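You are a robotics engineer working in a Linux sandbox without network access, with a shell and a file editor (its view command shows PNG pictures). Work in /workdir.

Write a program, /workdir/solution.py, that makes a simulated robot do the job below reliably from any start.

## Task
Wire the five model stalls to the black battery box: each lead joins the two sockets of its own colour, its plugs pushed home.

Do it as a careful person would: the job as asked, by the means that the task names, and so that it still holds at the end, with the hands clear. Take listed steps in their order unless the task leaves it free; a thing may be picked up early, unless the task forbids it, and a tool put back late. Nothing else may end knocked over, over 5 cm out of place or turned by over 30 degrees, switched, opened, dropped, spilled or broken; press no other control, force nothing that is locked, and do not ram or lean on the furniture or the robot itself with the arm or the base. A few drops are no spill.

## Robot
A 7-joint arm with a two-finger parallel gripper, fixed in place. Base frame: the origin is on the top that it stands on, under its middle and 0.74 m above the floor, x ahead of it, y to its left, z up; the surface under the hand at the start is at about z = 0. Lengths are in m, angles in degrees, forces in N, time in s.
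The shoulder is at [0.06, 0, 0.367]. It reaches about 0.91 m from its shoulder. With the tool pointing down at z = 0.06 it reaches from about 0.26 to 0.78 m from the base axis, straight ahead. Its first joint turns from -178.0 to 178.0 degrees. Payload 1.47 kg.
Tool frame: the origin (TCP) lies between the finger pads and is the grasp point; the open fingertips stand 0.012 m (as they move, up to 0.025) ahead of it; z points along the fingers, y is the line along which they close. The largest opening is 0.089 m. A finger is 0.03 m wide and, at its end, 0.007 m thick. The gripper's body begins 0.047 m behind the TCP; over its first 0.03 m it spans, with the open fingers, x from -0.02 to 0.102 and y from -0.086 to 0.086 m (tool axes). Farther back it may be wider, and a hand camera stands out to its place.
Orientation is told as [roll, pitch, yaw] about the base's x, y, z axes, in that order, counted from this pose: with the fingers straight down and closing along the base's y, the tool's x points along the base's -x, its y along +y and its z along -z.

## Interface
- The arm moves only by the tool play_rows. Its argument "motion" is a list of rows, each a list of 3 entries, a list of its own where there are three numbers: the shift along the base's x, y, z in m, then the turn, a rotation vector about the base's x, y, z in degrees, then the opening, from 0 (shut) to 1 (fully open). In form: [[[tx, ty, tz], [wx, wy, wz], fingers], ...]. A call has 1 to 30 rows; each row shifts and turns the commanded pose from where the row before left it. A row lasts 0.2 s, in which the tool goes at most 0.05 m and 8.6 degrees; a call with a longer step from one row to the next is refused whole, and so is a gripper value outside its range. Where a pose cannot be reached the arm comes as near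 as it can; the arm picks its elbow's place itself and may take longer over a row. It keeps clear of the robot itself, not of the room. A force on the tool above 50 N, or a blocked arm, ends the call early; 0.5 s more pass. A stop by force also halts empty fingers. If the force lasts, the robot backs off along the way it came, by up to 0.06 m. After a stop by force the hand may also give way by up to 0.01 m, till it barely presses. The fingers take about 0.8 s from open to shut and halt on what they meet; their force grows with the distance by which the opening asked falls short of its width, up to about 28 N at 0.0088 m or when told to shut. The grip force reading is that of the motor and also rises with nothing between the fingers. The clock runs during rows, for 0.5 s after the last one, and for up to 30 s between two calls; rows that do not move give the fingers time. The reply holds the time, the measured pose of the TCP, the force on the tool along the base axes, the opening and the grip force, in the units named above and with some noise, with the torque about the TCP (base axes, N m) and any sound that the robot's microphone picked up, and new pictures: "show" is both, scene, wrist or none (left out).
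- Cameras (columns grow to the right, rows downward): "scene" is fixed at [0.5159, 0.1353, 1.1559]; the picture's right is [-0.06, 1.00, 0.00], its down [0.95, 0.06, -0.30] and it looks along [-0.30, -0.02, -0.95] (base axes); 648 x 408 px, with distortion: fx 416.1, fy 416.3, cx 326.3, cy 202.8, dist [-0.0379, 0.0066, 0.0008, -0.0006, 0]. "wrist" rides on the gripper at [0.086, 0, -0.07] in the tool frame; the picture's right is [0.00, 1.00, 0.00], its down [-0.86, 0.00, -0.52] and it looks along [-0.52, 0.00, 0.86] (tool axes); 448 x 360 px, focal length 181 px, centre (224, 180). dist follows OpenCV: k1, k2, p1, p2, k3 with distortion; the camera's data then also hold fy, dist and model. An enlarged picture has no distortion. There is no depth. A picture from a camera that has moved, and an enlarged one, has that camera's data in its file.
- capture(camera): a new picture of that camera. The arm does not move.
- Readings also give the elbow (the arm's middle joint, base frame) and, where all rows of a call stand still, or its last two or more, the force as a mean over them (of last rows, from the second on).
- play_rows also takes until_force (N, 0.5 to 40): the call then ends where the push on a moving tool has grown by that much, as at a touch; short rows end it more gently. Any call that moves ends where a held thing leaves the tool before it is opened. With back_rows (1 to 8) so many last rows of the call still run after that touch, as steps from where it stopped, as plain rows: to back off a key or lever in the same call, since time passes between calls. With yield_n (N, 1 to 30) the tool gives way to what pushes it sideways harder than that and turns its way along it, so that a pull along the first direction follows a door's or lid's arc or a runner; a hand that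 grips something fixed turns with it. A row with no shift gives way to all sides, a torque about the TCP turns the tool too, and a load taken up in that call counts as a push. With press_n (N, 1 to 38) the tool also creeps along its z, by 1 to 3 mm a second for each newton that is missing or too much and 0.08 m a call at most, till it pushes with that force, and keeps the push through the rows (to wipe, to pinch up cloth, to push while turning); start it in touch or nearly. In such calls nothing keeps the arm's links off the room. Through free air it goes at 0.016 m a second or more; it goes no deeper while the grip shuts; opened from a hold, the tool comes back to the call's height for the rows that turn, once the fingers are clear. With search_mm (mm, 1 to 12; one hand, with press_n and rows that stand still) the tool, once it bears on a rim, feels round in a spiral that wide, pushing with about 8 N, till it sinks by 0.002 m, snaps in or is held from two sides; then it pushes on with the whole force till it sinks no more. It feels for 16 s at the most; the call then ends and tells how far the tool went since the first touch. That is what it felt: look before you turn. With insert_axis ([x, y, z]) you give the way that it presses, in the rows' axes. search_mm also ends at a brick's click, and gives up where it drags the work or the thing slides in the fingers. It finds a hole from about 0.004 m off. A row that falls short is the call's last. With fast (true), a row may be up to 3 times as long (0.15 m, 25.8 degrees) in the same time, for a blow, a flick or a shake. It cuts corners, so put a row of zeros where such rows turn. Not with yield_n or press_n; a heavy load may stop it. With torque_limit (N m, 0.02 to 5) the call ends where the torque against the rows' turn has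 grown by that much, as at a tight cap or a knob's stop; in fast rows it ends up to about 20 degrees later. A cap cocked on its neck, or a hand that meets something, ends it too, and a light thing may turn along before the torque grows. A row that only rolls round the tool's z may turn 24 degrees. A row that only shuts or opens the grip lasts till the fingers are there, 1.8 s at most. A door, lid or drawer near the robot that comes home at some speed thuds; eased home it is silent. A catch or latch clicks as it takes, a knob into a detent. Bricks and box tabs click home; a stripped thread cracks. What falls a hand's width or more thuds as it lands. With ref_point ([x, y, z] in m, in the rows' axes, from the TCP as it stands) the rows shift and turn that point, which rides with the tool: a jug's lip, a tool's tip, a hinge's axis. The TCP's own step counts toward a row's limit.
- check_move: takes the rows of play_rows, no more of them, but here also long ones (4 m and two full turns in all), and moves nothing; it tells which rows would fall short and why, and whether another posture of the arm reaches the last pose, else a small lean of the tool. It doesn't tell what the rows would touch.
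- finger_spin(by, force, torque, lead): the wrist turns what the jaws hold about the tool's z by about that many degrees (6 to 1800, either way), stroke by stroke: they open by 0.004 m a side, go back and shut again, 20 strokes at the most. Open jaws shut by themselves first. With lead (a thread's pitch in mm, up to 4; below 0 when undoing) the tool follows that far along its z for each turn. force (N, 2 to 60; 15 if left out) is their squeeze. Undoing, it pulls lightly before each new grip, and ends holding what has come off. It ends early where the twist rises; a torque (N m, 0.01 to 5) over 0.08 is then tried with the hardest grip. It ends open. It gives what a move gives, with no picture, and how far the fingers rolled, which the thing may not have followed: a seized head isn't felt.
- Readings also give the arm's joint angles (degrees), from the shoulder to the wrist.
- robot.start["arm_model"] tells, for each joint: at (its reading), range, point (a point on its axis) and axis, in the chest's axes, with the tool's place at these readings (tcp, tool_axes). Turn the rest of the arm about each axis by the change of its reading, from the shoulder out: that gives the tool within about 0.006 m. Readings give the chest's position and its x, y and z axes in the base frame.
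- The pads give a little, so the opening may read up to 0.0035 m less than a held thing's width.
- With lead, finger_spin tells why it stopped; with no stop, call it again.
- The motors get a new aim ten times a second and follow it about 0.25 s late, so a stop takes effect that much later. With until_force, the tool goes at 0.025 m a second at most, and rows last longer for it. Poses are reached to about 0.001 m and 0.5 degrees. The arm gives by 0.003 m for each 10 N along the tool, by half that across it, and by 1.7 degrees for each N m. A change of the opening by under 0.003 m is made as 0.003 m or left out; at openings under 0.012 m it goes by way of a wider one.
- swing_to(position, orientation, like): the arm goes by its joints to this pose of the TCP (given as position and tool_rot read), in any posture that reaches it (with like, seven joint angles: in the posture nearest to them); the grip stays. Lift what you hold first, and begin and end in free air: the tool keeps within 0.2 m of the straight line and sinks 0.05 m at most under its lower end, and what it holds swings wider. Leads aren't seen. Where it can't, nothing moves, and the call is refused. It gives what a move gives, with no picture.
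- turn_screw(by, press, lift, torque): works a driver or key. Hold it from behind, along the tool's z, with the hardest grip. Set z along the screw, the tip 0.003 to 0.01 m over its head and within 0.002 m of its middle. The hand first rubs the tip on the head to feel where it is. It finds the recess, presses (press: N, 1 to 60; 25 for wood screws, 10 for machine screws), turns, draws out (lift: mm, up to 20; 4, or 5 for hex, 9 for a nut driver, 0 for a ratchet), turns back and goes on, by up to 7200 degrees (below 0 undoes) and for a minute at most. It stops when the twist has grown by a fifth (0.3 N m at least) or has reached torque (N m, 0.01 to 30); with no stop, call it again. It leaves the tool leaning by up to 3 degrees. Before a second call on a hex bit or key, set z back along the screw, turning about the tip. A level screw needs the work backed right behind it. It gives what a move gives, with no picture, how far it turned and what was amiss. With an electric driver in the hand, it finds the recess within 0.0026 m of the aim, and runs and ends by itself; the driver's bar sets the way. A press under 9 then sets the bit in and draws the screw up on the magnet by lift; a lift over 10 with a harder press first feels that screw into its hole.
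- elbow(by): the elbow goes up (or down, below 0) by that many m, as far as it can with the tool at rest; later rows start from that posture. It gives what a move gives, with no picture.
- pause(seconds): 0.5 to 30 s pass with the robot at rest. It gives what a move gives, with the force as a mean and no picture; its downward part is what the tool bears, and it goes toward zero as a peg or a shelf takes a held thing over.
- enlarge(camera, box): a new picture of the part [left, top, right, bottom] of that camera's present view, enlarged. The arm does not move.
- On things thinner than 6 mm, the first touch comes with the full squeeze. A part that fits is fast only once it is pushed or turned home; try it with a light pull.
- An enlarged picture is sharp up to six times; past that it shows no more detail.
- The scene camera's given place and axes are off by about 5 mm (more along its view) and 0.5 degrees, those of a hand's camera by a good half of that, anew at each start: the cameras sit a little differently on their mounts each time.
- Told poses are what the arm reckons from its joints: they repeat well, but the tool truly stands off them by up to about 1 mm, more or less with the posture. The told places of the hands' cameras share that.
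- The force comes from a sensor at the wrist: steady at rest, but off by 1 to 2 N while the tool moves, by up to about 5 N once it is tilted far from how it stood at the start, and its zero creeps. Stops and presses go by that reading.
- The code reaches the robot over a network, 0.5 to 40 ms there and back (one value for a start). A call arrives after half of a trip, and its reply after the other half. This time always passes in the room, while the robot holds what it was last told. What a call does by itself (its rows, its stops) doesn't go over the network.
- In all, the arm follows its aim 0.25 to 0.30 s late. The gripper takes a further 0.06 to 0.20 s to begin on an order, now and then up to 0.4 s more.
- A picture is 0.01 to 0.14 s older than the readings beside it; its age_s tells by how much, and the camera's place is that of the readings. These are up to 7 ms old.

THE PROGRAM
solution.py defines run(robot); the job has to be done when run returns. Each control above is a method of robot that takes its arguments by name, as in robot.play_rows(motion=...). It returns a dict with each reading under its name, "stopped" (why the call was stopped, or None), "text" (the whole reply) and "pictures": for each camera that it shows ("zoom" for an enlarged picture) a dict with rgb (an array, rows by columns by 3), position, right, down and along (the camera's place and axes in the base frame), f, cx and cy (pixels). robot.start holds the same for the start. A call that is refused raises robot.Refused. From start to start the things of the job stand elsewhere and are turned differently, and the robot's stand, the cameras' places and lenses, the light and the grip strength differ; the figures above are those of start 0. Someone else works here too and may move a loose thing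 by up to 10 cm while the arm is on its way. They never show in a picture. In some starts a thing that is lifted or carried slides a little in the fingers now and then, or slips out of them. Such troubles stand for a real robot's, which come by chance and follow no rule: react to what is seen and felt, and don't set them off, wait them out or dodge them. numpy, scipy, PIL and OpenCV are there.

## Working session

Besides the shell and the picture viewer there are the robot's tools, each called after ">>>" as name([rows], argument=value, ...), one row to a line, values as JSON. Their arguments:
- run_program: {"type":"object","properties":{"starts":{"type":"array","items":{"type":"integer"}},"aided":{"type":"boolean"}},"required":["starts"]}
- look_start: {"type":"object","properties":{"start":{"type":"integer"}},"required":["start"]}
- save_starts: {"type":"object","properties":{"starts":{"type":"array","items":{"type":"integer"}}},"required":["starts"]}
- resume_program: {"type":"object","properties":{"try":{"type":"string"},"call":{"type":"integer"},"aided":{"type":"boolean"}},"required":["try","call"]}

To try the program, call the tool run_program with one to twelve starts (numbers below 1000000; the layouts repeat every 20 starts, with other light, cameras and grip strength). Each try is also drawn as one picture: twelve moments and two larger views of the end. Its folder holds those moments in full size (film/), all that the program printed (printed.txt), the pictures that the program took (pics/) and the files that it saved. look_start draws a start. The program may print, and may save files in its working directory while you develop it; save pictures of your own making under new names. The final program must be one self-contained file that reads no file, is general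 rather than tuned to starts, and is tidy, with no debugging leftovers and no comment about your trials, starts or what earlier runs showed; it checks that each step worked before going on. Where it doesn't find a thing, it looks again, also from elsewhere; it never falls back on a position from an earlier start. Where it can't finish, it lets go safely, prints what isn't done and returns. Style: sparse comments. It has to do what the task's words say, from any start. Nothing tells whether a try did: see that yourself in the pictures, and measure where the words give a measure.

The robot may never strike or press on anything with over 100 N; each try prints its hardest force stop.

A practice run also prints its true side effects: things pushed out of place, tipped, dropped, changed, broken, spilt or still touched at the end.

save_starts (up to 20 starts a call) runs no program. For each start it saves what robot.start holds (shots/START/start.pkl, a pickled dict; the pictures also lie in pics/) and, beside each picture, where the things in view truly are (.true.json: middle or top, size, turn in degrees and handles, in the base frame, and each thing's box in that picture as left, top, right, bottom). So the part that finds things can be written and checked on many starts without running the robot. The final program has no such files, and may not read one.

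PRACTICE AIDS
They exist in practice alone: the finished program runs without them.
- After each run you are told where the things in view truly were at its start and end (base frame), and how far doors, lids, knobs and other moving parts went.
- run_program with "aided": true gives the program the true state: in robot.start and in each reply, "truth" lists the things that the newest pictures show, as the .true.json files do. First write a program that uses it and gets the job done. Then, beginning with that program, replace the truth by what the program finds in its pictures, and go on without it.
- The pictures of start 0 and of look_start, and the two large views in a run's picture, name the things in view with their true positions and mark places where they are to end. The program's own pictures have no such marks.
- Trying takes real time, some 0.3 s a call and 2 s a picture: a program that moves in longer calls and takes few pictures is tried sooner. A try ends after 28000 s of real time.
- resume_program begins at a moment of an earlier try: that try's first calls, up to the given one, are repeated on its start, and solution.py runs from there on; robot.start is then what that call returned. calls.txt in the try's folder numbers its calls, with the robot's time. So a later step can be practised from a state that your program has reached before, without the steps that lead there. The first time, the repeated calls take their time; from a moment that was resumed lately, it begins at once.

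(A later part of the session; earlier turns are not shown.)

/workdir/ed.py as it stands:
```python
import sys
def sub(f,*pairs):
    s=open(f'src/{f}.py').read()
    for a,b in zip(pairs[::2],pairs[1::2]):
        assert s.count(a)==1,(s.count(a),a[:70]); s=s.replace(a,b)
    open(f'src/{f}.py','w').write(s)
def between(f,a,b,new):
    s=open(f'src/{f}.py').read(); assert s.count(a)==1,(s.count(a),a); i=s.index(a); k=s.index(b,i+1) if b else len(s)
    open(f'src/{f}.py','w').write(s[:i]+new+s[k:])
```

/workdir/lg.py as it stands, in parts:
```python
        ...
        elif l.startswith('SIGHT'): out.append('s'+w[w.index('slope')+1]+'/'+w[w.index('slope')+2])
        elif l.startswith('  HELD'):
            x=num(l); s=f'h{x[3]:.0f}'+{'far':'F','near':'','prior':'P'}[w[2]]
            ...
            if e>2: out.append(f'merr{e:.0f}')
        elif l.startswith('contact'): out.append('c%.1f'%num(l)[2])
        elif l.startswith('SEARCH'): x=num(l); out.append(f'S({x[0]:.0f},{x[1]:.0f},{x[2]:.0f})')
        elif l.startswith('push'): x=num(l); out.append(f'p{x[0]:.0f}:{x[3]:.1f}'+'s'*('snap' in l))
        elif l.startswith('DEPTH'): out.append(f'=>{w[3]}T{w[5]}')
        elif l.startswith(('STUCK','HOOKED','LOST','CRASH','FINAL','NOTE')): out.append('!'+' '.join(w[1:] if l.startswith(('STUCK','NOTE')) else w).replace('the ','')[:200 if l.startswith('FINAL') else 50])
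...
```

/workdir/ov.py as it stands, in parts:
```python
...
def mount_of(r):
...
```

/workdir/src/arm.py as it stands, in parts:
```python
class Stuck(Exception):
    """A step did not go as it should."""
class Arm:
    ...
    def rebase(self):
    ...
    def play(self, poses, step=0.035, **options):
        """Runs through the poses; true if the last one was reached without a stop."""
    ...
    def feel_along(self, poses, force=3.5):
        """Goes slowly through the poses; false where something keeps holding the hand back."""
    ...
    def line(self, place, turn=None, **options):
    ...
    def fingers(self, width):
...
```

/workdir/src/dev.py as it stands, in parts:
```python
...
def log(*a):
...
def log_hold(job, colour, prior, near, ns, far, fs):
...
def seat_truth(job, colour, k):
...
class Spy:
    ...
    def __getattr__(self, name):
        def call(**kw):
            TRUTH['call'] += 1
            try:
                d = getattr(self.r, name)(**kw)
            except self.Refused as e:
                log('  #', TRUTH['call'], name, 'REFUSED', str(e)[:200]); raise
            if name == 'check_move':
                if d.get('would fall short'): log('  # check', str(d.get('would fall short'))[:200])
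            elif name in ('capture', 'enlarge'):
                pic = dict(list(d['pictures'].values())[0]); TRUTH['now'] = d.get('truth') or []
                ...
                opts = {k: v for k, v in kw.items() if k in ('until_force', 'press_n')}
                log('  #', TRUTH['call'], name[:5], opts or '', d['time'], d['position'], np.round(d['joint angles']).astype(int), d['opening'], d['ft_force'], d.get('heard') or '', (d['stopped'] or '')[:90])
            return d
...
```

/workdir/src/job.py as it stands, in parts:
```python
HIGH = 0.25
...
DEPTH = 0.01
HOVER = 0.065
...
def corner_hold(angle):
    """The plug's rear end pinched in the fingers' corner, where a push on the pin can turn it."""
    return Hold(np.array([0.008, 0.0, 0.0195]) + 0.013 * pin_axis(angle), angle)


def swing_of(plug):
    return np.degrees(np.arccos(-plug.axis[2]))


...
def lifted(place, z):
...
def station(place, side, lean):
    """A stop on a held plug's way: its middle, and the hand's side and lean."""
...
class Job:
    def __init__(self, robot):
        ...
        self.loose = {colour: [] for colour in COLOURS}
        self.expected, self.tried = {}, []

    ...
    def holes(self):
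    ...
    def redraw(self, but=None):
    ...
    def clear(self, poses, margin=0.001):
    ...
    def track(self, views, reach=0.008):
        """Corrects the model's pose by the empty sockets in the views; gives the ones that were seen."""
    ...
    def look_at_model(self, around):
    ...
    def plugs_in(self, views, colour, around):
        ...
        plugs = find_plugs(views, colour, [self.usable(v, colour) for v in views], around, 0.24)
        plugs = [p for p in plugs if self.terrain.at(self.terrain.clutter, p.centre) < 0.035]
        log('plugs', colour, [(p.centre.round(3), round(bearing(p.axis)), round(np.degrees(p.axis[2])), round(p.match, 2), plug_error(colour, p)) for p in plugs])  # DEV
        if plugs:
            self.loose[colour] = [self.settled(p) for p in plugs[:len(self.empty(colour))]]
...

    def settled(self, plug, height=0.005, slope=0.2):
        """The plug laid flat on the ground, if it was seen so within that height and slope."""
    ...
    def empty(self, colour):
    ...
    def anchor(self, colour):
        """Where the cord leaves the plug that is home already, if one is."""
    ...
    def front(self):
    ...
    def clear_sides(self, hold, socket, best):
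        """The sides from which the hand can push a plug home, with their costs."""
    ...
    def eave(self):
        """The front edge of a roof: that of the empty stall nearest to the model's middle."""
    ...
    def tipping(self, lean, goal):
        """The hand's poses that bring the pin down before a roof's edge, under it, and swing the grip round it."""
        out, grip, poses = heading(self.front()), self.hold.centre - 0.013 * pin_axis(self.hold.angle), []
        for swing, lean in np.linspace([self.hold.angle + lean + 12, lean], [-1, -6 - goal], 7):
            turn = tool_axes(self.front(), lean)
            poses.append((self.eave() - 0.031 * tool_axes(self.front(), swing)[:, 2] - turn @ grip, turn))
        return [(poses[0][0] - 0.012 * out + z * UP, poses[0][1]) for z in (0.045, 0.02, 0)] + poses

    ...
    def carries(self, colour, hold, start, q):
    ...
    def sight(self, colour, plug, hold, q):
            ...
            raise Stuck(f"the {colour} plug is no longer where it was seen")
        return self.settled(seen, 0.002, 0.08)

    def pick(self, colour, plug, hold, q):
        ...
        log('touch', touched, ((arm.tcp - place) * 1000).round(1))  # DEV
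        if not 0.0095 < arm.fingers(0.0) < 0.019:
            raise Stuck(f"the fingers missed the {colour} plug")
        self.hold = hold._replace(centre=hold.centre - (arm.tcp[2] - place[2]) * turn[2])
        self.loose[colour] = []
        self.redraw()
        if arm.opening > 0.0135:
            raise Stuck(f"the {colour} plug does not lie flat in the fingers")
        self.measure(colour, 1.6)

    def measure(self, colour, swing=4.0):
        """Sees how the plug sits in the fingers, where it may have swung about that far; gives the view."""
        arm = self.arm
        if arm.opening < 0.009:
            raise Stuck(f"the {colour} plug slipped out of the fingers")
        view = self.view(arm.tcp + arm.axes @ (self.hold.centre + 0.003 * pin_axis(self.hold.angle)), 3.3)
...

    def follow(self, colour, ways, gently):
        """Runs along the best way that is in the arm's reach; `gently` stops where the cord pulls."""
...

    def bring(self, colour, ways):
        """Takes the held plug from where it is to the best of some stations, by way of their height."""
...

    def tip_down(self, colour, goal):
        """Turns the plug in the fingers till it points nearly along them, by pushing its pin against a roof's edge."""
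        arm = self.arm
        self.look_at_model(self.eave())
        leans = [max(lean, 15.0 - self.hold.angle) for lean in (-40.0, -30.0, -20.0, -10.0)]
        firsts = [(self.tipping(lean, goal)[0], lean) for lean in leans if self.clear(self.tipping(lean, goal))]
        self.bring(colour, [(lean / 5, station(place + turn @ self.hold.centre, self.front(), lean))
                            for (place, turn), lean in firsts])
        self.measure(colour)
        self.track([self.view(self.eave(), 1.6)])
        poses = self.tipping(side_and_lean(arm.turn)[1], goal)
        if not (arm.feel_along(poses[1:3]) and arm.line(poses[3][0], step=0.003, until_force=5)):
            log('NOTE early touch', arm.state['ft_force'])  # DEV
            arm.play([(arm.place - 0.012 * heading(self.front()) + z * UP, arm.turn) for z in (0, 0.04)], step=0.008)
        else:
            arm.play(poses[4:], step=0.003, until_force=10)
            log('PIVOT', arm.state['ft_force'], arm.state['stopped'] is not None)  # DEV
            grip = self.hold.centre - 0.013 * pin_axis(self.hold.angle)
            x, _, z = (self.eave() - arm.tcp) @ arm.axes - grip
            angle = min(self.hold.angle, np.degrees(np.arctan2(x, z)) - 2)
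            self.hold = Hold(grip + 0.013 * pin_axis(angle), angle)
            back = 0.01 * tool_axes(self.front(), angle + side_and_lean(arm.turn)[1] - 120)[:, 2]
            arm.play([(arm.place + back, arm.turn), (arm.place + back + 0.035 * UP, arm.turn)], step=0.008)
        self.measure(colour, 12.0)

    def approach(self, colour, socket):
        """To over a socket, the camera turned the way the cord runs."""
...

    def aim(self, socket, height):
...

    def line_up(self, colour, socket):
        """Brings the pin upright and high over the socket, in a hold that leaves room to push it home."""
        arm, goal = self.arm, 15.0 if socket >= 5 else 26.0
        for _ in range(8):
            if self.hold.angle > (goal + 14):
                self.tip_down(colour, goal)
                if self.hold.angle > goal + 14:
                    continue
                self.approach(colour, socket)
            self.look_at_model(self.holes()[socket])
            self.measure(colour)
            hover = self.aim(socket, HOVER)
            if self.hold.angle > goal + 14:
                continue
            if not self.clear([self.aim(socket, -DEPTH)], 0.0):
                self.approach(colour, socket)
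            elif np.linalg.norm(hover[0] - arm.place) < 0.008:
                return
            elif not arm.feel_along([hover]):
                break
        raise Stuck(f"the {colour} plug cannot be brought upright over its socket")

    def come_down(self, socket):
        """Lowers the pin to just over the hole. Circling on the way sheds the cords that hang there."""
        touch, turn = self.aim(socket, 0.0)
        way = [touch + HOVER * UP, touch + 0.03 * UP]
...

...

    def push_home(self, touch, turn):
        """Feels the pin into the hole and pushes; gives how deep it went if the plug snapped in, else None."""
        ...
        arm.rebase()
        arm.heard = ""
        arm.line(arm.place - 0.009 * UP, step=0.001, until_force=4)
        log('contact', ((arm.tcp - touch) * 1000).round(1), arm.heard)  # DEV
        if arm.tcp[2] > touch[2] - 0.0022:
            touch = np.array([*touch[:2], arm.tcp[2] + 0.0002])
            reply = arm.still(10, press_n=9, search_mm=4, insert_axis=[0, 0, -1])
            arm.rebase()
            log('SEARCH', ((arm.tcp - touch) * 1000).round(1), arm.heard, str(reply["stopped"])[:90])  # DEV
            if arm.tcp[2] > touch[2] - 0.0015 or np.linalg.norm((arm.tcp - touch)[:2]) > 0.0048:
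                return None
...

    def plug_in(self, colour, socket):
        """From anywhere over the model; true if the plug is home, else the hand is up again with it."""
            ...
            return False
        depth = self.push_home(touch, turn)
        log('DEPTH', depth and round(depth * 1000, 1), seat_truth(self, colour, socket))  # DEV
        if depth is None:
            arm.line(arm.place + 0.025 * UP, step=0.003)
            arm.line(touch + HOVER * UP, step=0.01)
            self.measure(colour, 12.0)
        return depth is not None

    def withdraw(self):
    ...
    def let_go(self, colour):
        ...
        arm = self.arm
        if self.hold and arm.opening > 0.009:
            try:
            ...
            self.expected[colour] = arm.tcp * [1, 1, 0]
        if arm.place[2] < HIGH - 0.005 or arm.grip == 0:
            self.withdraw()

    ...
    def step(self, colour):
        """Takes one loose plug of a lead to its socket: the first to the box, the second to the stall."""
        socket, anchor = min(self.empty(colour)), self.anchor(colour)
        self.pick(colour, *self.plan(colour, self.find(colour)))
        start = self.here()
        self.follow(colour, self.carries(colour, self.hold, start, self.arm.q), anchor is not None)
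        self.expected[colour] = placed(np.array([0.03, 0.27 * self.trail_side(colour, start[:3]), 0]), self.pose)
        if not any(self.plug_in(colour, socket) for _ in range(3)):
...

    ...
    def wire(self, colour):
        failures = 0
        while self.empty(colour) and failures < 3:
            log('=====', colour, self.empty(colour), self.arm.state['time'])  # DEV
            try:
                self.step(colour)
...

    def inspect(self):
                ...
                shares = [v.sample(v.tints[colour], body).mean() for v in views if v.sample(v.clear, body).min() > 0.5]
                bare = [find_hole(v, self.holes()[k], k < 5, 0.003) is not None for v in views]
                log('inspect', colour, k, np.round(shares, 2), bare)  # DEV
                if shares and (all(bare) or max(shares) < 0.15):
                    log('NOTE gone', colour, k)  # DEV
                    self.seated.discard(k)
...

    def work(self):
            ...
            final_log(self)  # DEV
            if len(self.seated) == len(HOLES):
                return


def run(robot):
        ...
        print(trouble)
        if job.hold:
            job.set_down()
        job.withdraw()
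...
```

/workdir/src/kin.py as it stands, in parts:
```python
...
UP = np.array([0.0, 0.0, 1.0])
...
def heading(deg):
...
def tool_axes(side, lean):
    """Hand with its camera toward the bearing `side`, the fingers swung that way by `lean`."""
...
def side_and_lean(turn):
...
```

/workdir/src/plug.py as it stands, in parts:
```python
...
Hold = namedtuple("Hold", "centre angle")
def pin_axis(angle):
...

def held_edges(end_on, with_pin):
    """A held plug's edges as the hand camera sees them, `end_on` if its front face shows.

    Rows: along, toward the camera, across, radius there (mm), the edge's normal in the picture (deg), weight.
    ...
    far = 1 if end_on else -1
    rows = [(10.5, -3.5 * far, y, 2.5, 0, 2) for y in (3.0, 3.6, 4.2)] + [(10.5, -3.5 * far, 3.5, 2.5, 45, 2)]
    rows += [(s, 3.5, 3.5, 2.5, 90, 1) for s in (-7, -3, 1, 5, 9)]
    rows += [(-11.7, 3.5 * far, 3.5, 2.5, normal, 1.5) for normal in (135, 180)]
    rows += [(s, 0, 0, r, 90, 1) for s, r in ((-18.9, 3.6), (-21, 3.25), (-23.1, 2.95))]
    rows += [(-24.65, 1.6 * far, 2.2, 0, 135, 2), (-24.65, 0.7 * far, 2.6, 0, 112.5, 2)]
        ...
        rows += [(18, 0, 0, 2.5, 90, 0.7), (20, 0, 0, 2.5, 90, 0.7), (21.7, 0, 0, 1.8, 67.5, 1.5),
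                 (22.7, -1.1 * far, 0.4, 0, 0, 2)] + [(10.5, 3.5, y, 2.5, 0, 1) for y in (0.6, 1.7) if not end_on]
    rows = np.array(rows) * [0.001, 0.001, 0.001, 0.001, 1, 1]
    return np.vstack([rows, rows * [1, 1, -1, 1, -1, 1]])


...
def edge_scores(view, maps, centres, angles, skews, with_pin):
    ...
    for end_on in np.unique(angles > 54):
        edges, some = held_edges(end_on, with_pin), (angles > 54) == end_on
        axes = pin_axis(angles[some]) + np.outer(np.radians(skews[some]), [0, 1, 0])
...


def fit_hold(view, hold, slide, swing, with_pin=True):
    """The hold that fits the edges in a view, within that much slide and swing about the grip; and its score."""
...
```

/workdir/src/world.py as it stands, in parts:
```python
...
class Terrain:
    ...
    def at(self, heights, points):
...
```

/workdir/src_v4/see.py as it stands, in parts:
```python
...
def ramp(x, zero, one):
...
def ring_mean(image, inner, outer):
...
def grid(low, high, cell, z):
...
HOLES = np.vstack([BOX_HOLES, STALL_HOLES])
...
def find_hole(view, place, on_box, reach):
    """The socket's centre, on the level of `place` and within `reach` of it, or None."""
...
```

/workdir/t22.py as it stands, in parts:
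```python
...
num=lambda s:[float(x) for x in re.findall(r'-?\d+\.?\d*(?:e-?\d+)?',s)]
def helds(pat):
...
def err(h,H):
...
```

View /workdir/v/a.png

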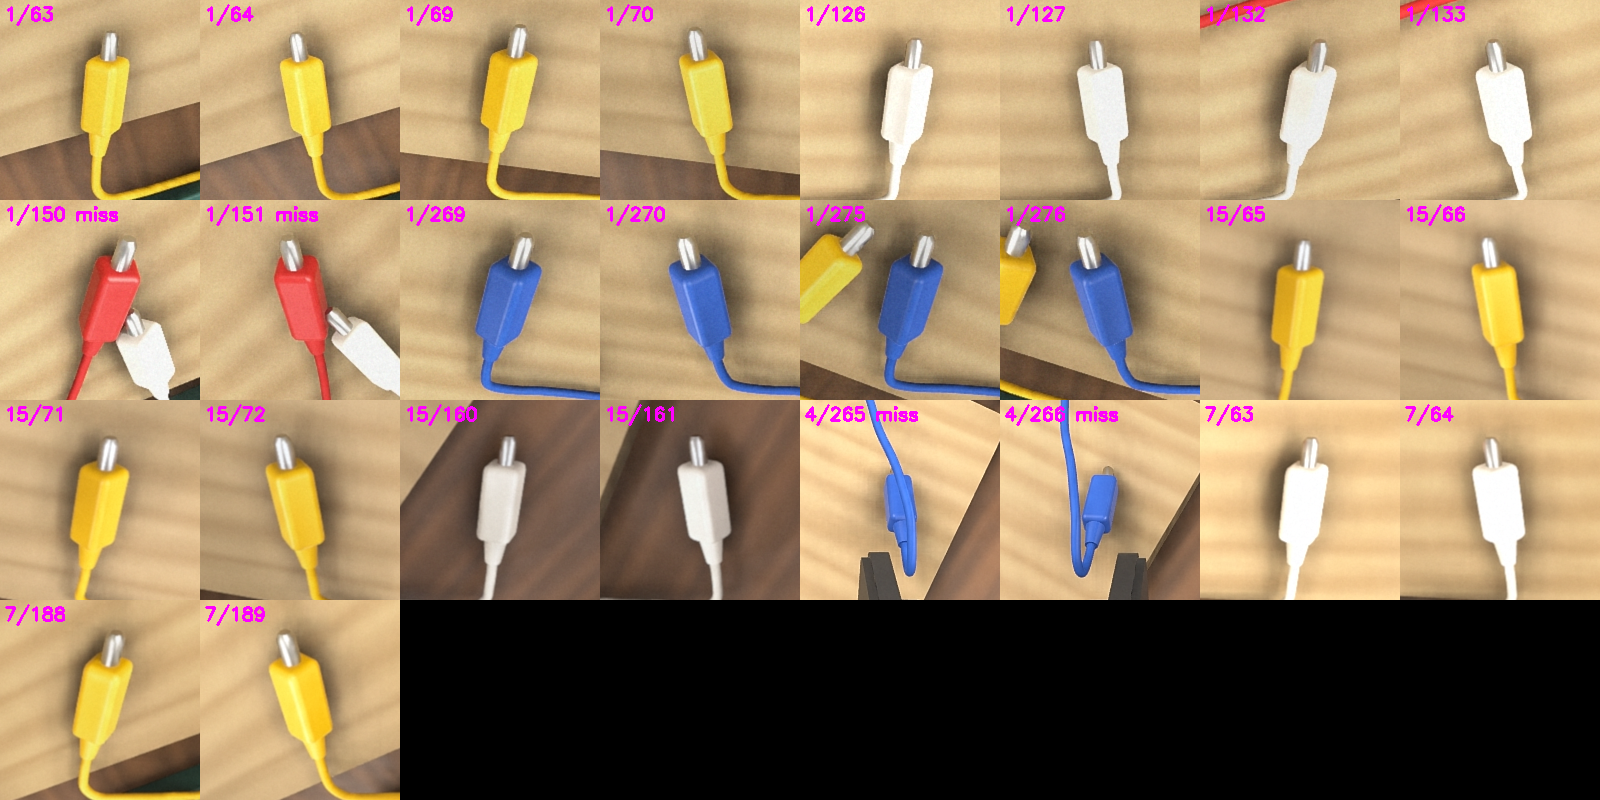

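```bash
cd /workdir && cp -r src src_v5 && cat > e3.py <<'EOF'
exec(open('ed.py').read())
sub('plug','''def held_edges(end_on, with_pin):
    """A held plug's edges as the hand camera sees them, `end_on` if its front face shows.
''','''def held_edges(end_on, on_edge, with_pin):
    """A held plug's edges as the hand camera sees them: `end_on` if its front face shows, `on_edge` if it is rolled.
''','''    rows = [(10.5, -3.5 * far, y, 2.5, 0, 2) for y in (3.0, 3.6, 4.2)] + [(10.5, -3.5 * far, 3.5, 2.5, 45, 2)]
    rows += [(s, 3.5, 3.5, 2.5, 90, 1) for s in (-7, -3, 1, 5, 9)]
    rows += [(-11.7, 3.5 * far, 3.5, 2.5, normal, 1.5) for normal in (135, 180)]
''','''    if on_edge:
        rows = [(10.5, -far * (4.9 - y), y, 2.5, normal, 2) for y, normal in ((2, 22.5), (3.2, 22.5), (4.9, 45))]
        rows += [(s, 0, 4.9, 2.5, 90, 1) for s in (-7, -3, 1, 5, 9)] + [(-11.7, 0, 4.9, 2.5, 135, 2)]
    else:
        rows = [(10.5, -3.5 * far, y, 2.5, 0, 2) for y in (3.0, 3.6, 4.2)] + [(10.5, -3.5 * far, 3.5, 2.5, 45, 2)]
        rows += [(s, 3.5, 3.5, 2.5, 90, 1) for s in (-7, -3, 1, 5, 9)]
        rows += [(-11.7, 3.5 * far, 3.5, 2.5, normal, 1.5) for normal in (135, 180)]
''','for y in (0.6, 1.7) if not end_on]','for y in (0.6, 1.7) if not end_on and not on_edge]',
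'''                 (22.7, -1.1 * far, 0.4, 0, 0, 2)] + [''','''                 (22.7, -1.1 * far, 0.4, 0, 0, 2)]
        rows += [''',
'held_edges(end_on, with_pin), (angles','held_edges(end_on, view.opening > 0.0145, with_pin), (angles')
sub('job','np.array([0.008, 0.0, 0.0195]) + 0.013','np.array([0.0097, 0.0, 0.0195]) + 0.013',
'''        for swing, lean in np.linspace([self.hold.angle + lean + 12, lean], [-1, -6 - goal], 7):
            turn = tool_axes(self.front(), lean)
            poses.append((self.eave() - 0.031 * tool_axes(self.front(), swing)[:, 2] - turn @ grip, turn))
''','''        first = [self.hold.angle + lean + 12, lean, 0.0285]
        for swing, lean, radius in np.linspace(first, [-3, -3 - goal, 0.0315], 7):
            turn = tool_axes(self.front(), lean)
            poses.append((self.eave() - radius * tool_axes(self.front(), swing)[:, 2] - turn @ grip, turn))
''',
'return self.settled(seen, 0.002, 0.08)','return self.settled(seen, 0.0025, 0.12 if seen.axis[2] > 0 else 0.08)',
'''        if not 0.0095 < arm.fingers(0.0) < 0.019:''','''        if not 0.0105 < arm.fingers(0.01 if hold.angle > 56 else 0.0) < 0.019:''',
'''        if arm.opening > 0.0135:
            raise Stuck(f"the {colour} plug does not lie flat in the fingers")
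        self.measure(colour, 1.6)
''','''        self.measure(colour, 1.6)
''',
'''        plugs = [p for p in plugs if self.terrain.at(self.terrain.clutter, p.centre) < 0.035]
''','''        plugs = [p for p in plugs if self.terrain.at(self.terrain.clutter, p.centre) < 0.035
                 and np.linalg.norm(self.holes() + 0.018 * UP - p.centre, axis=1).min() > 0.014]
''')
between('job','    def measure(self','    def follow(self','''    def holding(self):
        return self.hold is not None and self.arm.opening > 0.0105

    def measure(self, colour, swing=4.0):
        """Sees how the plug sits in the fingers, where it may have swung about that far; gives the view."""
        arm, prior = self.arm, self.hold
        if not self.holding():
            raise Stuck(f"the {colour} plug slipped out of the fingers")
        view = self.view(arm.tcp + arm.axes @ (prior.centre + 0.003 * pin_axis(prior.angle)), 3.3)
        near, near_score = fit_hold(view, prior, 0.003, swing)
        starts = [prior] + [swung(prior, a) for a in range(0, 121, 30) if near_score < 0.36]
        far, far_score = max((fit_hold(view, hold, 0.01, 25.0) for hold in starts), key=lambda fit: fit[1])
        if far_score > max(0.44, near_score + 0.05):
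            self.hold = far
        elif near_score > 0.385:
            self.hold = near
        log_hold(self, colour, prior, near, near_score, far, far_score)  # DEV
        self.doubts = 0 if self.hold is not prior or near_score > 0.29 else self.doubts + 1
        if self.doubts > 1:
            raise Stuck(f"the {colour} plug is not to be made out in the fingers")
        return view

''')
between('job','    def tip_down(self','    def approach(self','''    def tip_down(self, colour, goal):
        """Turns the plug in the fingers till it points nearly along them, by pushing its pin against a roof's edge."""
        arm, out = self.arm, heading(self.front())
        self.look_at_model(self.eave())
        leans = [max(lean, 15.0 - self.hold.angle) for lean in (-40.0, -30.0, -20.0, -10.0)]
        firsts = [(self.tipping(lean, goal)[0], lean) for lean in leans if self.clear(self.tipping(lean, goal))]
        self.bring(colour, [(lean / 5, station(place + turn @ self.hold.centre, self.front(), lean))
                            for (place, turn), lean in firsts])
        self.measure(colour)
        self.track([self.view(self.eave(), 1.6)])
        poses = self.tipping(side_and_lean(arm.turn)[1], goal)
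        if not arm.feel_along(poses[1:3]):
            raise Stuck(f"the {colour} plug met something before the roof")
        arm.line(poses[3][0], step=0.003, until_force=3)
        done = arm.play(poses[4:], step=0.003, until_force=14)
        log('PIVOT', arm.state['ft_force'], not done, ((arm.place - arm.tcp) * 1000).round(1))  # DEV
        if done:
            # The arm gives under the push, and lags by that much.
            arm.line(arm.place + np.clip((arm.place - arm.tcp) @ out, 0, 0.006) * out, step=0.002, until_force=5)
        x, _, z = (self.eave() - arm.tcp) @ arm.axes - self.hold.centre + 0.013 * pin_axis(self.hold.angle)
        self.hold = swung(self.hold, min(self.hold.angle, np.degrees(np.arctan2(x, z)) - 1))
        back = arm.tcp + 0.012 * tool_axes(self.front(), self.hold.angle + side_and_lean(arm.turn)[1] - 120)[:, 2]
        arm.play([(back, arm.turn), (back + 0.035 * UP, arm.turn)], step=0.008)
        self.measure(colour, 8.0)

''')
between('job','    def line_up(self','    def come_down(self','''    def line_up(self, colour, socket):
        """Brings the pin upright and high over the socket, in a hold that leaves room to push it home."""
        arm, pivots = self.arm, 0
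        for _ in range(8):
            if self.hold.angle > 40 or not self.clear_sides(self.hold, socket, 0.0):
                if pivots == 3:
                    break
                self.tip_down(colour, 17.0 if socket >= 5 else 26.0)
                pivots += 1
                continue
            hover = self.aim(socket, HOVER)
            if np.linalg.norm(hover[0] - arm.place) > 0.08 or pivots or not self.clear([self.aim(socket, -DEPTH)], 0):
                self.approach(colour, socket)
            elif np.linalg.norm(hover[0] - arm.place) > 0.008 and not arm.feel_along([hover]):
                break
            arm.fingers(0.0)
            pivots = 0
            self.look_at_model(self.holes()[socket])
            self.measure(colour)
            near = np.linalg.norm(self.aim(socket, HOVER)[0] - arm.place) < 0.008
            if near and not self.doubts and self.hold.angle < 42 and self.clear([self.aim(socket, -DEPTH)], 0):
                return
        raise Stuck(f"the {colour} plug cannot be brought upright over its socket")

''')
between('job','    def push_home(self','    def plug_in(self','''    def feel_for_hole(self, touch, turn):
        """Dabs with the pin, each time where the hole is likeliest to be, till it sinks in."""
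        arm, offsets = self.arm, grid((-0.0032, -0.0032), (0.0033, 0.0033), 0.0002, 0.0)
        across = offsets @ turn[:, 1]
        belief = np.exp(-((offsets ** 2).sum(2) + across ** 2) / 0.0018 ** 2)
        for n in range(12):
            spot = touch + offsets.reshape(-1, 3)[ring_mean(belief, 0, 3.0).argmax()]
            over = lifted(spot + 0.002 * UP, arm.tcp[2] + 0.002 if n else 0.0)
            arm.play([(lifted(arm.place, over[2]), arm.turn), (over, turn)], step=0.003)
            arm.rebase()
            arm.play([(over, turn), (spot - 0.009 * UP, turn)], step=0.001, until_force=8)
            log('contact', ((arm.tcp - touch) * 1000).round(1), ((spot - touch) * 1000).round(1), arm.heard)  # DEV
            if arm.tcp[2] < touch[2] - 0.003:
                return True
            for missed in (spot, arm.tcp):
                belief *= 1 - 0.7 * ramp(np.linalg.norm((touch + offsets - missed)[..., :2], axis=2), 0.001, 0.0005)
        return False

    def push_home(self, touch):
        """Pushes ever harder till the plug snaps in, and then once more; true if it did."""
        arm = self.arm
        for force in (18, 25, 32, 32):
            snapped = "snap" in arm.heard
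            force = 21 if snapped else force
            arm.line(np.array([*arm.place[:2], touch[2] - 0.0115 - force / 3500]), step=0.001, until_force=force)
            arm.rebase()
            log('push', force, ((arm.tcp - touch) * 1000).round(1), arm.heard)  # DEV
            if snapped or ("snap" not in arm.heard and arm.tcp[2] < touch[2] - 0.012):
                break
        return "snap" in arm.heard

''')
sub('job','''        depth = self.push_home(touch, turn)
        log('DEPTH', depth and round(depth * 1000, 1), seat_truth(self, colour, socket))  # DEV
        if depth is None:
            arm.line(arm.place + 0.025 * UP, step=0.003)
            arm.line(touch + HOVER * UP, step=0.01)
            self.measure(colour, 12.0)
        return depth is not None
''','''        arm.heard = ""
        home = self.feel_for_hole(touch, turn) and self.push_home(touch)
        log('DEPTH', home, seat_truth(self, colour, socket))  # DEV
        if not home:
            arm.line(arm.place + 0.025 * UP, step=0.003)
            arm.line(touch + HOVER * UP, step=0.01)
            self.measure(colour, 12.0)
        return home
''',
'''                if arm.opening < 0.009:
                    raise Stuck(f"the {colour} plug slipped''','''                if not self.holding():
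                    raise Stuck(f"the {colour} plug slipped''',
'if self.hold and arm.opening > 0.009:','if self.holding():',
'if arm.place[2] < HIGH - 0.005 or arm.grip == 0:','if arm.place[2] < HIGH - 0.005 or arm.grip < 0.2:',
'        if job.hold:\n','        if job.holding():\n',
'self.expected, self.tried = {}, []','self.expected, self.tried, self.moved = {}, [], set()\n        self.doubts = 0',
'''        self.follow(colour, self.carries(colour, self.hold, start, self.arm.q), anchor is not None)
''','''        untouched = colour not in self.moved
        self.moved.add(colour)
        self.follow(colour, self.carries(colour, self.hold, start, self.arm.q), not untouched)
''',
'socket, anchor = min(self.empty(colour)), self.anchor(colour)','socket = min(self.empty(colour))',
'''        self.loose[colour] = []
        self.redraw()
''','''        self.loose[colour], self.doubts = [], 0
        self.redraw()
''',
'''                bare = [find_hole(v, self.holes()[k], k < 5, 0.003) is not None for v in views]
                log('inspect', colour, k, np.round(shares, 2), bare)  # DEV
                if shares and (all(bare) or max(shares) < 0.15):
''','''                log('inspect', colour, k, np.round(shares, 2))  # DEV
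                if len(shares) > 1 and max(shares) < 0.15:
''',
'''        while self.empty(colour) and failures < 3:
''','''        while self.empty(colour) and failures < 3:
            if self.arm.state['time'] > 1250: return  # DEV
''',
'''            if len(self.seated) == len(HOLES):
''','''            if self.arm.state['time'] > 1250: return  # DEV
            if len(self.seated) == len(HOLES):
''',
'''def swing_of(plug):''','''def swung(hold, angle):
    """The hold after the plug has turned about its rear end to this angle."""
    return Hold(hold.centre + 0.013 * (pin_axis(angle) - pin_axis(hold.angle)), angle)


def swing_of(plug):''')
sub('dev',"d['opening'], d['ft_force']","d['opening'], d['ft_force'], 'g', d.get('finger_force')")
EOF
python3 e3.py && python3 build.py && python3 - <<'EOF'
s=open('/workdir/lg.py').read()
s=s.replace("out.append('c%.1f'%num(l)[2])","out.append('c%.1f'%num(l)[2]+'s'*('snap' in l))").replace("out.append(f'=>{w[3]}T{w[5]}')","out.append(f'=>{w[1][0]}{w[3]}T{w[5]}')")
s=s.replace("        elif l.startswith('  HELD'):","        elif l.startswith('touch'): x=re.search(r'\\] (0\\.\\d+) \\[',L[L.index(l)+1]); out.append('o%.0f'%(1000*float(x.group(1))) if x and abs(float(x.group(1))-.012)>.0007 else '')\n        elif l.startswith('  HELD'):")
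open('/workdir/lg.py','w').write(s)
EOF
cat > t25.py <<'EOF'
exec(open('t22.py').read().split("\nif __"+"name__")[0])
HH=helds('023*'); res={}
t0=time.time()
for H in HH:
    if H['ns']>=.36: continue
    v=V(f"runs/{H['r']}/v{H['pic']:03d}.pkl",mount_of(H['r'])); prior=H['prior']
    starts=[prior]+[swung(prior,a) for a in range(0,121,30)]
    far,s=max((fit_hold(v,h,.01,25.) for h in starts),key=lambda f:f[1])
    key=('was ok' if err(prior,H)[0]<4 else 'was bad', 'accept' if s>.44 else 'keep', 'ok' if err(far,H)[0]<4 else 'bad'); res.setdefault(key,[]).append(f"{H['r'][9:]}/{H['pic']}:{s:.2f}")
for k,x in res.items(): print(k,len(x),x[:8])
print(time.time()-t0)
EOF
python3 t25.py
```

```text
1616 lines
('was bad', 'keep', 'bad') 87 ['1/252:0.32', '1/254:0.34', '1/255:0.34', '1/257:0.44', '1/262:0.35', '1/368:0.37', '1/383:0.39', '1/390:0.41']
('was bad', 'accept', 'bad') 5 ['1/259:0.44', '7/79:0.54', '7/85:0.53', '7/89:0.46', '7/306:0.52']
('was bad', 'accept', 'ok') 17 ['1/260:0.47', '1/438:0.50', '15/215:0.51', '4/204:0.53', '4/331:0.46', '7/75:0.56', '7/77:0.53', '7/78:0.46']
('was ok', 'keep', 'bad') 5 ['1/297:0.34', '15/83:0.38', '15/173:0.33', '4/273:0.34', '7/339:0.27']
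('was bad', 'keep', 'ok') 29 ['1/422:0.35', '1/426:0.39', '1/427:0.37', '1/428:0.39', '15/265:0.34', '15/273:0.32', '15/376:0.40', '4/316:0.36']
('was ok', 'keep', 'ok') 4 ['4/52:0.39', '4/279:0.31', '7/337:0.28', '7/341:0.33']
('was ok', 'accept', 'ok') 1 ['7/252:0.45']
84.1200783252716
```

>>> run_program(starts=[7,4,15,1,11,13], aided=true)

```text
start 7: the program ran to its end; ended at 1300 s after 806 calls; force stops 0; side effects: none; picture: runs/024_start7/film.png
truly, at the start (base frame, m): red lead middle [0.316, 0.407, 0.016]; red plug middle [0.193, 0.417, 0.02], turned -85.0 degrees; red plug middle [0.197, 0.376, 0.02], turned -85.0 degrees; yellow lead middle [0.323, -0.152, 0.016]; yellow plug middle [0.203, -0.123, 0.02], turned -94.0 degrees; yellow plug middle [0.2, -0.164, 0.02], turned -94.0 degrees; green lead middle [0.317, -0.236, 0.016]; green plug middle [0.198, -0.206, 0.02], turned -94.0 degrees; green plug middle [0.195, -0.248, 0.02], turned -94.0 degrees; blue lead middle [0.31, 0.486, 0.016]; blue plug middle [0.186, 0.497, 0.02], turned -85.0 degrees; blue plug middle [0.19, 0.455, 0.02], turned -85.0 degrees; white lead middle [0.323, 0.327, 0.016]; white plug middle [0.2, 0.338, 0.02], turned -85.0 degrees; white plug middle [0.203, 0.296, 0.02], turned -85.0 degrees; model stall street middle [0.265, 0.087, 0.04], turned -90.0 degrees
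truly, at the end (base frame, m): red lead middle [0.17, 0.172, 0.061]; red plug middle [0.276, 0.215, 0.042], turned -33.0 degrees; red plug middle [0.195, 0.087, 0.056], turned 80.0 degrees; yellow lead middle [0.234, 0.032, 0.066]; yellow plug middle [0.276, 0.151, 0.042], turned 58.0 degrees; yellow plug middle [0.195, 0.035, 0.056], turned 126.0 degrees; green lead middle [0.215, 0.284, 0.037]; green plug middle [0.279, 0.301, 0.022], turned -163.0 degrees; green plug middle [0.312, 0.337, 0.02], turned 78.0 degrees; blue lead middle [0.234, -0.026, 0.075]; blue plug middle [0.275, 0.023, 0.042], turned 49.0 degrees; blue plug middle [0.195, -0.017, 0.056], turned 100.0 degrees; white lead middle [0.252, 0.08, 0.051]; white plug middle [0.275, -0.041, 0.042], turned -51.0 degrees; white plug middle [0.196, 0.139, 0.057], turned 69.0 degrees; model stall street middle [0.266, 0.087, 0.04], turned -90.0 degrees
the green plug is not to be made out in the fingers
the green plug is not to be made out in the fingers
the green plug did not go home
Not wired: white, green

start 4: the program ran to its end; ended at 954 s after 647 calls; force stops 0; side effects: none; picture: runs/024_start4/film.png
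truly, at the start (base frame, m): red lead middle [0.323, 0.366, 0.016]; red plug middle [0.2, 0.382, 0.02], turned -87.0 degrees; red plug middle [0.202, 0.34, 0.02], turned -87.0 degrees; yellow lead middle [0.284, -0.191, 0.016]; yellow plug middle [0.161, -0.186, 0.02], turned -82.0 degrees; yellow plug middle [0.166, -0.228, 0.02], turned -82.0 degrees; green lead middle [0.295, -0.275, 0.016]; green plug middle [0.172, -0.27, 0.02], turned -82.0 degrees; green plug middle [0.177, -0.311, 0.02], turned -82.0 degrees; blue lead middle [0.319, 0.446, 0.016]; blue plug middle [0.196, 0.462, 0.02], turned -87.0 degrees; blue plug middle [0.198, 0.42, 0.02], turned -87.0 degrees; white lead middle [0.326, 0.286, 0.016]; white plug middle [0.204, 0.302, 0.02], turned -87.0 degrees; white plug middle [0.206, 0.26, 0.02], turned -87.0 degrees; model stall street middle [0.332, 0.048, 0.04], turned -89.0 degrees
truly, at the end (base frame, m): red lead middle [0.235, 0.131, 0.061]; red plug middle [0.339, 0.177, 0.042], turned -30.0 degrees; red plug middle [0.262, 0.047, 0.056], turned 81.0 degrees; yellow lead middle [0.302, 0.029, 0.055]; yellow plug middle [0.262, -0.005, 0.056], turned 123.0 degrees; yellow plug middle [0.34, 0.112, 0.043], turned 150.0 degrees; green lead middle [0.309, 0.14, 0.057]; green plug middle [0.342, 0.048, 0.042], turned 32.0 degrees; green plug middle [0.26, 0.151, 0.057], turned 61.0 degrees; blue lead middle [0.272, -0.168, 0.047]; blue plug middle [0.264, -0.057, 0.057], turned 101.0 degrees; white lead middle [0.292, 0.048, 0.062]; white plug middle [0.344, -0.079, 0.042], turned 32.0 degrees; white plug middle [0.261, 0.099, 0.056], turned 60.0 degrees; model stall street middle [0.332, 0.048, 0.04], turned -89.0 degrees; wide lead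 board middle [0.297, 0.365, 0.007], turned -87.0 degrees
the blue plug lies out of the fingers' reach
the blue plug lies out of the fingers' reach
the blue plug lies out of the fingers' reach
the blue plug lies out of the fingers' reach
the blue plug lies out of the fingers' reach
the blue plug lies out of the fingers' reach
the blue plug lies out of the fingers' reach
the blue plug lies out of the fingers' reach
the blue plug lies out of the fingers' reach
Not wired: blue

start 15: the program ran to its end; ended at 1093 s after 736 calls; force stops 0; side effects: none; picture: runs/024_start15/film.png
truly, at the start (base frame, m): red lead middle [0.331, 0.315, 0.016]; red plug middle [0.209, 0.336, 0.02], turned -90.0 degrees; red plug middle [0.209, 0.294, 0.02], turned -90.0 degrees; yellow lead middle [0.355, -0.227, 0.016]; yellow plug middle [0.234, -0.208, 0.02], turned -89.0 degrees; yellow plug middle [0.234, -0.249, 0.02], turned -89.0 degrees; green lead middle [0.357, -0.311, 0.016]; green plug middle [0.235, -0.292, 0.02], turned -89.0 degrees; green plug middle [0.236, -0.333, 0.02], turned -89.0 degrees; blue lead middle [0.331, 0.395, 0.016]; blue plug middle [0.209, 0.416, 0.02], turned -90.0 degrees; blue plug middle [0.209, 0.374, 0.02], turned -90.0 degrees; white lead middle [0.331, 0.235, 0.016]; white plug middle [0.209, 0.256, 0.02], turned -90.0 degrees; white plug middle [0.209, 0.214, 0.02], turned -90.0 degrees; wide lead board middle [0.305, 0.315, 0.007], turned -90.0 degrees
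truly, at the end (base frame, m): red lead middle [0.173, 0.087, 0.053]; red plug middle [0.27, 0.13, 0.042], turned -29.0 degrees; red plug middle [0.195, -0.001, 0.056], turned 83.0 degrees; yellow lead middle [0.234, -0.056, 0.059]; yellow plug middle [0.272, 0.066, 0.042], turned 51.0 degrees; yellow plug middle [0.197, -0.052, 0.056], turned 119.0 degrees; green lead middle [0.214, 0.1, 0.082]; green plug middle [0.275, 0.003, 0.042], turned -48.0 degrees; green plug middle [0.191, 0.103, 0.056], turned 82.0 degrees; blue lead middle [0.186, -0.227, 0.033]; blue plug middle [0.31, -0.372, 0.011], turned 43.0 degrees; blue plug middle [0.198, -0.105, 0.057], turned 102.0 degrees; white lead middle [0.258, 0.002, 0.065]; white plug middle [0.193, 0.051, 0.056], turned 69.0 degrees; white plug middle [0.28, -0.125, 0.042], turned -150.0 degrees; model stall street middle [0.265, 0.002, 0.04], turned -88.0 degrees
the white plug is not to be made out in the fingers
the blue plug lies out of the fingers' reach
the blue plug lies out of the fingers' reach
the blue plug lies out of the fingers' reach
the blue plug lies out of the fingers' reach
the blue plug lies out of the fingers' reach
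the blue plug lies out of the fingers' reach
the blue plug lies out of the fingers' reach
the blue plug lies out of the fingers' reach
the blue plug lies out of the fingers' reach
Not wired: blue

start 1: the program ran to its end; ended at 1199 s after 796 calls; force stops 0; side effects: none; picture: runs/024_start1/film.png
truly, at the start (base frame, m): red lead middle [0.331, 0.415, 0.016]; red plug middle [0.209, 0.436, 0.02], turned -90.0 degrees; red plug middle [0.209, 0.394, 0.02], turned -90.0 degrees; yellow lead middle [0.318, -0.143, 0.016]; yellow plug middle [0.2, -0.108, 0.02], turned -97.0 degrees; yellow plug middle [0.196, -0.15, 0.02], turned -97.0 degrees; green lead middle [0.309, -0.226, 0.016]; green plug middle [0.191, -0.191, 0.02], turned -97.0 degrees; green plug middle [0.186, -0.233, 0.02], turned -97.0 degrees; blue lead middle [0.331, 0.495, 0.016]; blue plug middle [0.209, 0.516, 0.02], turned -90.0 degrees; blue plug middle [0.209, 0.474, 0.02], turned -90.0 degrees; white lead middle [0.331, 0.335, 0.016]; white plug middle [0.209, 0.356, 0.02], turned -90.0 degrees; white plug middle [0.209, 0.314, 0.02], turned -90.0 degrees; model stall street middle [0.262, 0.104, 0.04], turned -88.0 degrees
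truly, at the end (base frame, m): red lead middle [0.168, 0.191, 0.055]; red plug middle [0.266, 0.232, 0.042], turned -31.0 degrees; red plug middle [0.191, 0.101, 0.056], turned 82.0 degrees; yellow lead middle [0.268, -0.039, 0.038]; yellow plug middle [0.194, 0.049, 0.056], turned 121.0 degrees; green lead middle [0.233, 0.212, 0.054]; green plug middle [0.187, 0.204, 0.056], turned 130.0 degrees; green plug middle [0.272, 0.104, 0.043], turned 133.0 degrees; blue lead middle [0.226, -0.041, 0.057]; blue plug middle [0.274, 0.04, 0.042], turned 142.0 degrees; blue plug middle [0.196, -0.003, 0.056], turned 103.0 degrees; white lead middle [0.252, 0.105, 0.061]; white plug middle [0.189, 0.152, 0.056], turned 68.0 degrees; white plug middle [0.277, -0.024, 0.043], turned 132.0 degrees; model stall street middle [0.262, 0.104, 0.04], turned -88.0 degrees; wide lead board middle [0.305, 0.415, 0.007], turned -90.0 degrees
the yellow plug is not to be made out in the fingers
there is no room round the yellow plug
there is no room round the yellow plug
the yellow plug lies out of the fingers' reach
the yellow plug lies out of the fingers' reach
the yellow plug lies out of the fingers' reach
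the yellow plug lies out of the fingers' reach
the yellow plug lies out of the fingers' reach
the yellow plug lies out of the fingers' reach
Not wired: yellow

start 11: the program ran to its end; ended at 1315 s after 827 calls; force stops 0; side effects: red lead is still touched; picture: runs/024_start11/film.png
truly, at the start (base frame, m): red lead middle [0.281, 0.415, 0.016]; red plug middle [0.159, 0.436, 0.02], turned -90.0 degrees; red plug middle [0.159, 0.394, 0.02], turned -90.0 degrees; yellow lead middle [0.3, -0.144, 0.016]; yellow plug middle [0.18, -0.116, 0.02], turned -93.0 degrees; yellow plug middle [0.178, -0.158, 0.02], turned -93.0 degrees; green lead middle [0.295, -0.228, 0.016]; green plug middle [0.175, -0.2, 0.02], turned -93.0 degrees; green plug middle [0.173, -0.242, 0.02], turned -93.0 degrees; blue lead middle [0.281, 0.495, 0.016]; blue plug middle [0.159, 0.516, 0.02], turned -90.0 degrees; blue plug middle [0.159, 0.474, 0.02], turned -90.0 degrees; white lead middle [0.281, 0.335, 0.016]; white plug middle [0.159, 0.356, 0.02], turned -90.0 degrees; white plug middle [0.159, 0.314, 0.02], turned -90.0 degrees; model stall street middle [0.25, 0.094, 0.04], turned -93.0 degrees
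truly, at the end (base frame, m): red lead middle [0.169, 0.191, 0.058]; red plug middle [0.266, 0.221, 0.042], turned -34.0 degrees; red plug middle [0.18, 0.098, 0.056], turned 75.0 degrees; yellow lead middle [0.221, 0.041, 0.062]; yellow plug middle [0.263, 0.157, 0.043], turned 143.0 degrees; yellow plug middle [0.177, 0.046, 0.057], turned 142.0 degrees; green lead middle [0.229, 0.2, 0.063]; green plug middle [0.185, 0.202, 0.056], turned 110.0 degrees; green plug middle [0.26, 0.093, 0.042], turned 125.0 degrees; blue lead middle [0.283, -0.073, 0.033]; blue plug middle [0.33, -0.164, 0.02], turned -68.0 degrees; blue plug middle [0.24, -0.136, 0.02], turned 34.0 degrees; white lead middle [0.243, 0.092, 0.065]; white plug middle [0.253, -0.034, 0.042], turned 38.0 degrees; white plug middle [0.183, 0.15, 0.056], turned 18.0 degrees; model stall street middle [0.25, 0.094, 0.04], turned -93.0 degrees
the blue plug is not to be made out in the fingers
the hand was stopped over the blue plug
there is no room round the blue plug
the blue plug is not to be made out in the fingers
the hand was stopped over the socket
Not wired: blue

start 13: the program ran to its end; ended at 1280 s after 839 calls; force stops 0; side effects: none; picture: runs/024_start13/film.png
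truly, at the start (base frame, m): red lead middle [0.331, 0.365, 0.016]; red plug middle [0.209, 0.386, 0.02], turned -90.0 degrees; red plug middle [0.209, 0.344, 0.02], turned -90.0 degrees; yellow lead middle [0.335, -0.192, 0.016]; yellow plug middle [0.214, -0.167, 0.02], turned -92.0 degrees; yellow plug middle [0.213, -0.209, 0.02], turned -92.0 degrees; green lead middle [0.333, -0.275, 0.016]; green plug middle [0.212, -0.251, 0.02], turned -92.0 degrees; green plug middle [0.211, -0.293, 0.02], turned -92.0 degrees; blue lead middle [0.331, 0.445, 0.016]; blue plug middle [0.209, 0.466, 0.02], turned -90.0 degrees; blue plug middle [0.209, 0.424, 0.02], turned -90.0 degrees; white lead middle [0.331, 0.285, 0.016]; white plug middle [0.209, 0.306, 0.02], turned -90.0 degrees; white plug middle [0.209, 0.264, 0.02], turned -90.0 degrees; wide lead board middle [0.305, 0.365, 0.007], turned -90.0 degrees
truly, at the end (base frame, m): red lead middle [0.164, 0.116, 0.055]; red plug middle [0.27, 0.175, 0.042], turned -26.0 degrees; red plug middle [0.199, 0.042, 0.057], turned 84.0 degrees; yellow lead middle [0.253, 0.005, 0.053]; yellow plug middle [0.202, -0.01, 0.056], turned 125.0 degrees; yellow plug middle [0.274, 0.111, 0.042], turned -119.0 degrees; green lead middle [0.255, 0.097, 0.061]; green plug middle [0.192, 0.145, 0.057], turned 163.0 degrees; green plug middle [0.279, 0.047, 0.042], turned -136.0 degrees; blue lead middle [0.202, -0.173, 0.047]; blue plug middle [0.31, -0.336, 0.01], turned -52.0 degrees; blue plug middle [0.206, -0.062, 0.056], turned 104.0 degrees; white lead middle [0.296, -0.123, 0.021]; white plug middle [0.362, -0.184, 0.02], turned -76.0 degrees; white plug middle [0.332, -0.243, 0.02], turned -142.0 degrees; model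 stall street middle [0.269, 0.046, 0.04], turned -86.0 degrees
the red plug lies out of the fingers' reach
the red plug lies out of the fingers' reach
the red plug lies out of the fingers' reach
the white plug lies out of the fingers' reach
no loose white plug is to be seen
the white plug lies out of the fingers' reach
the arm finds no way with the yellow plug
the fingers missed the yellow plug
the green plug is not to be made out in the fingers
the blue plug lies out of the fingers' reach
the blue plug lies out of the fingers' reach
the blue plug lies out of the fingers' reach
no loose white plug is to be seen
the white plug lies out of the fingers' reach
no loose white plug is to be seen
the blue plug lies out of the fingers' reach
the blue plug lies out of the fingers' reach
the blue plug lies out of the fingers' reach
the blue plug lies out of the fingers' reach
the blue plug lies out of the fingers' reach
the blue plug lies out of the fingers' reach
no loose white plug is to be seen
Not wired: white, blue
```

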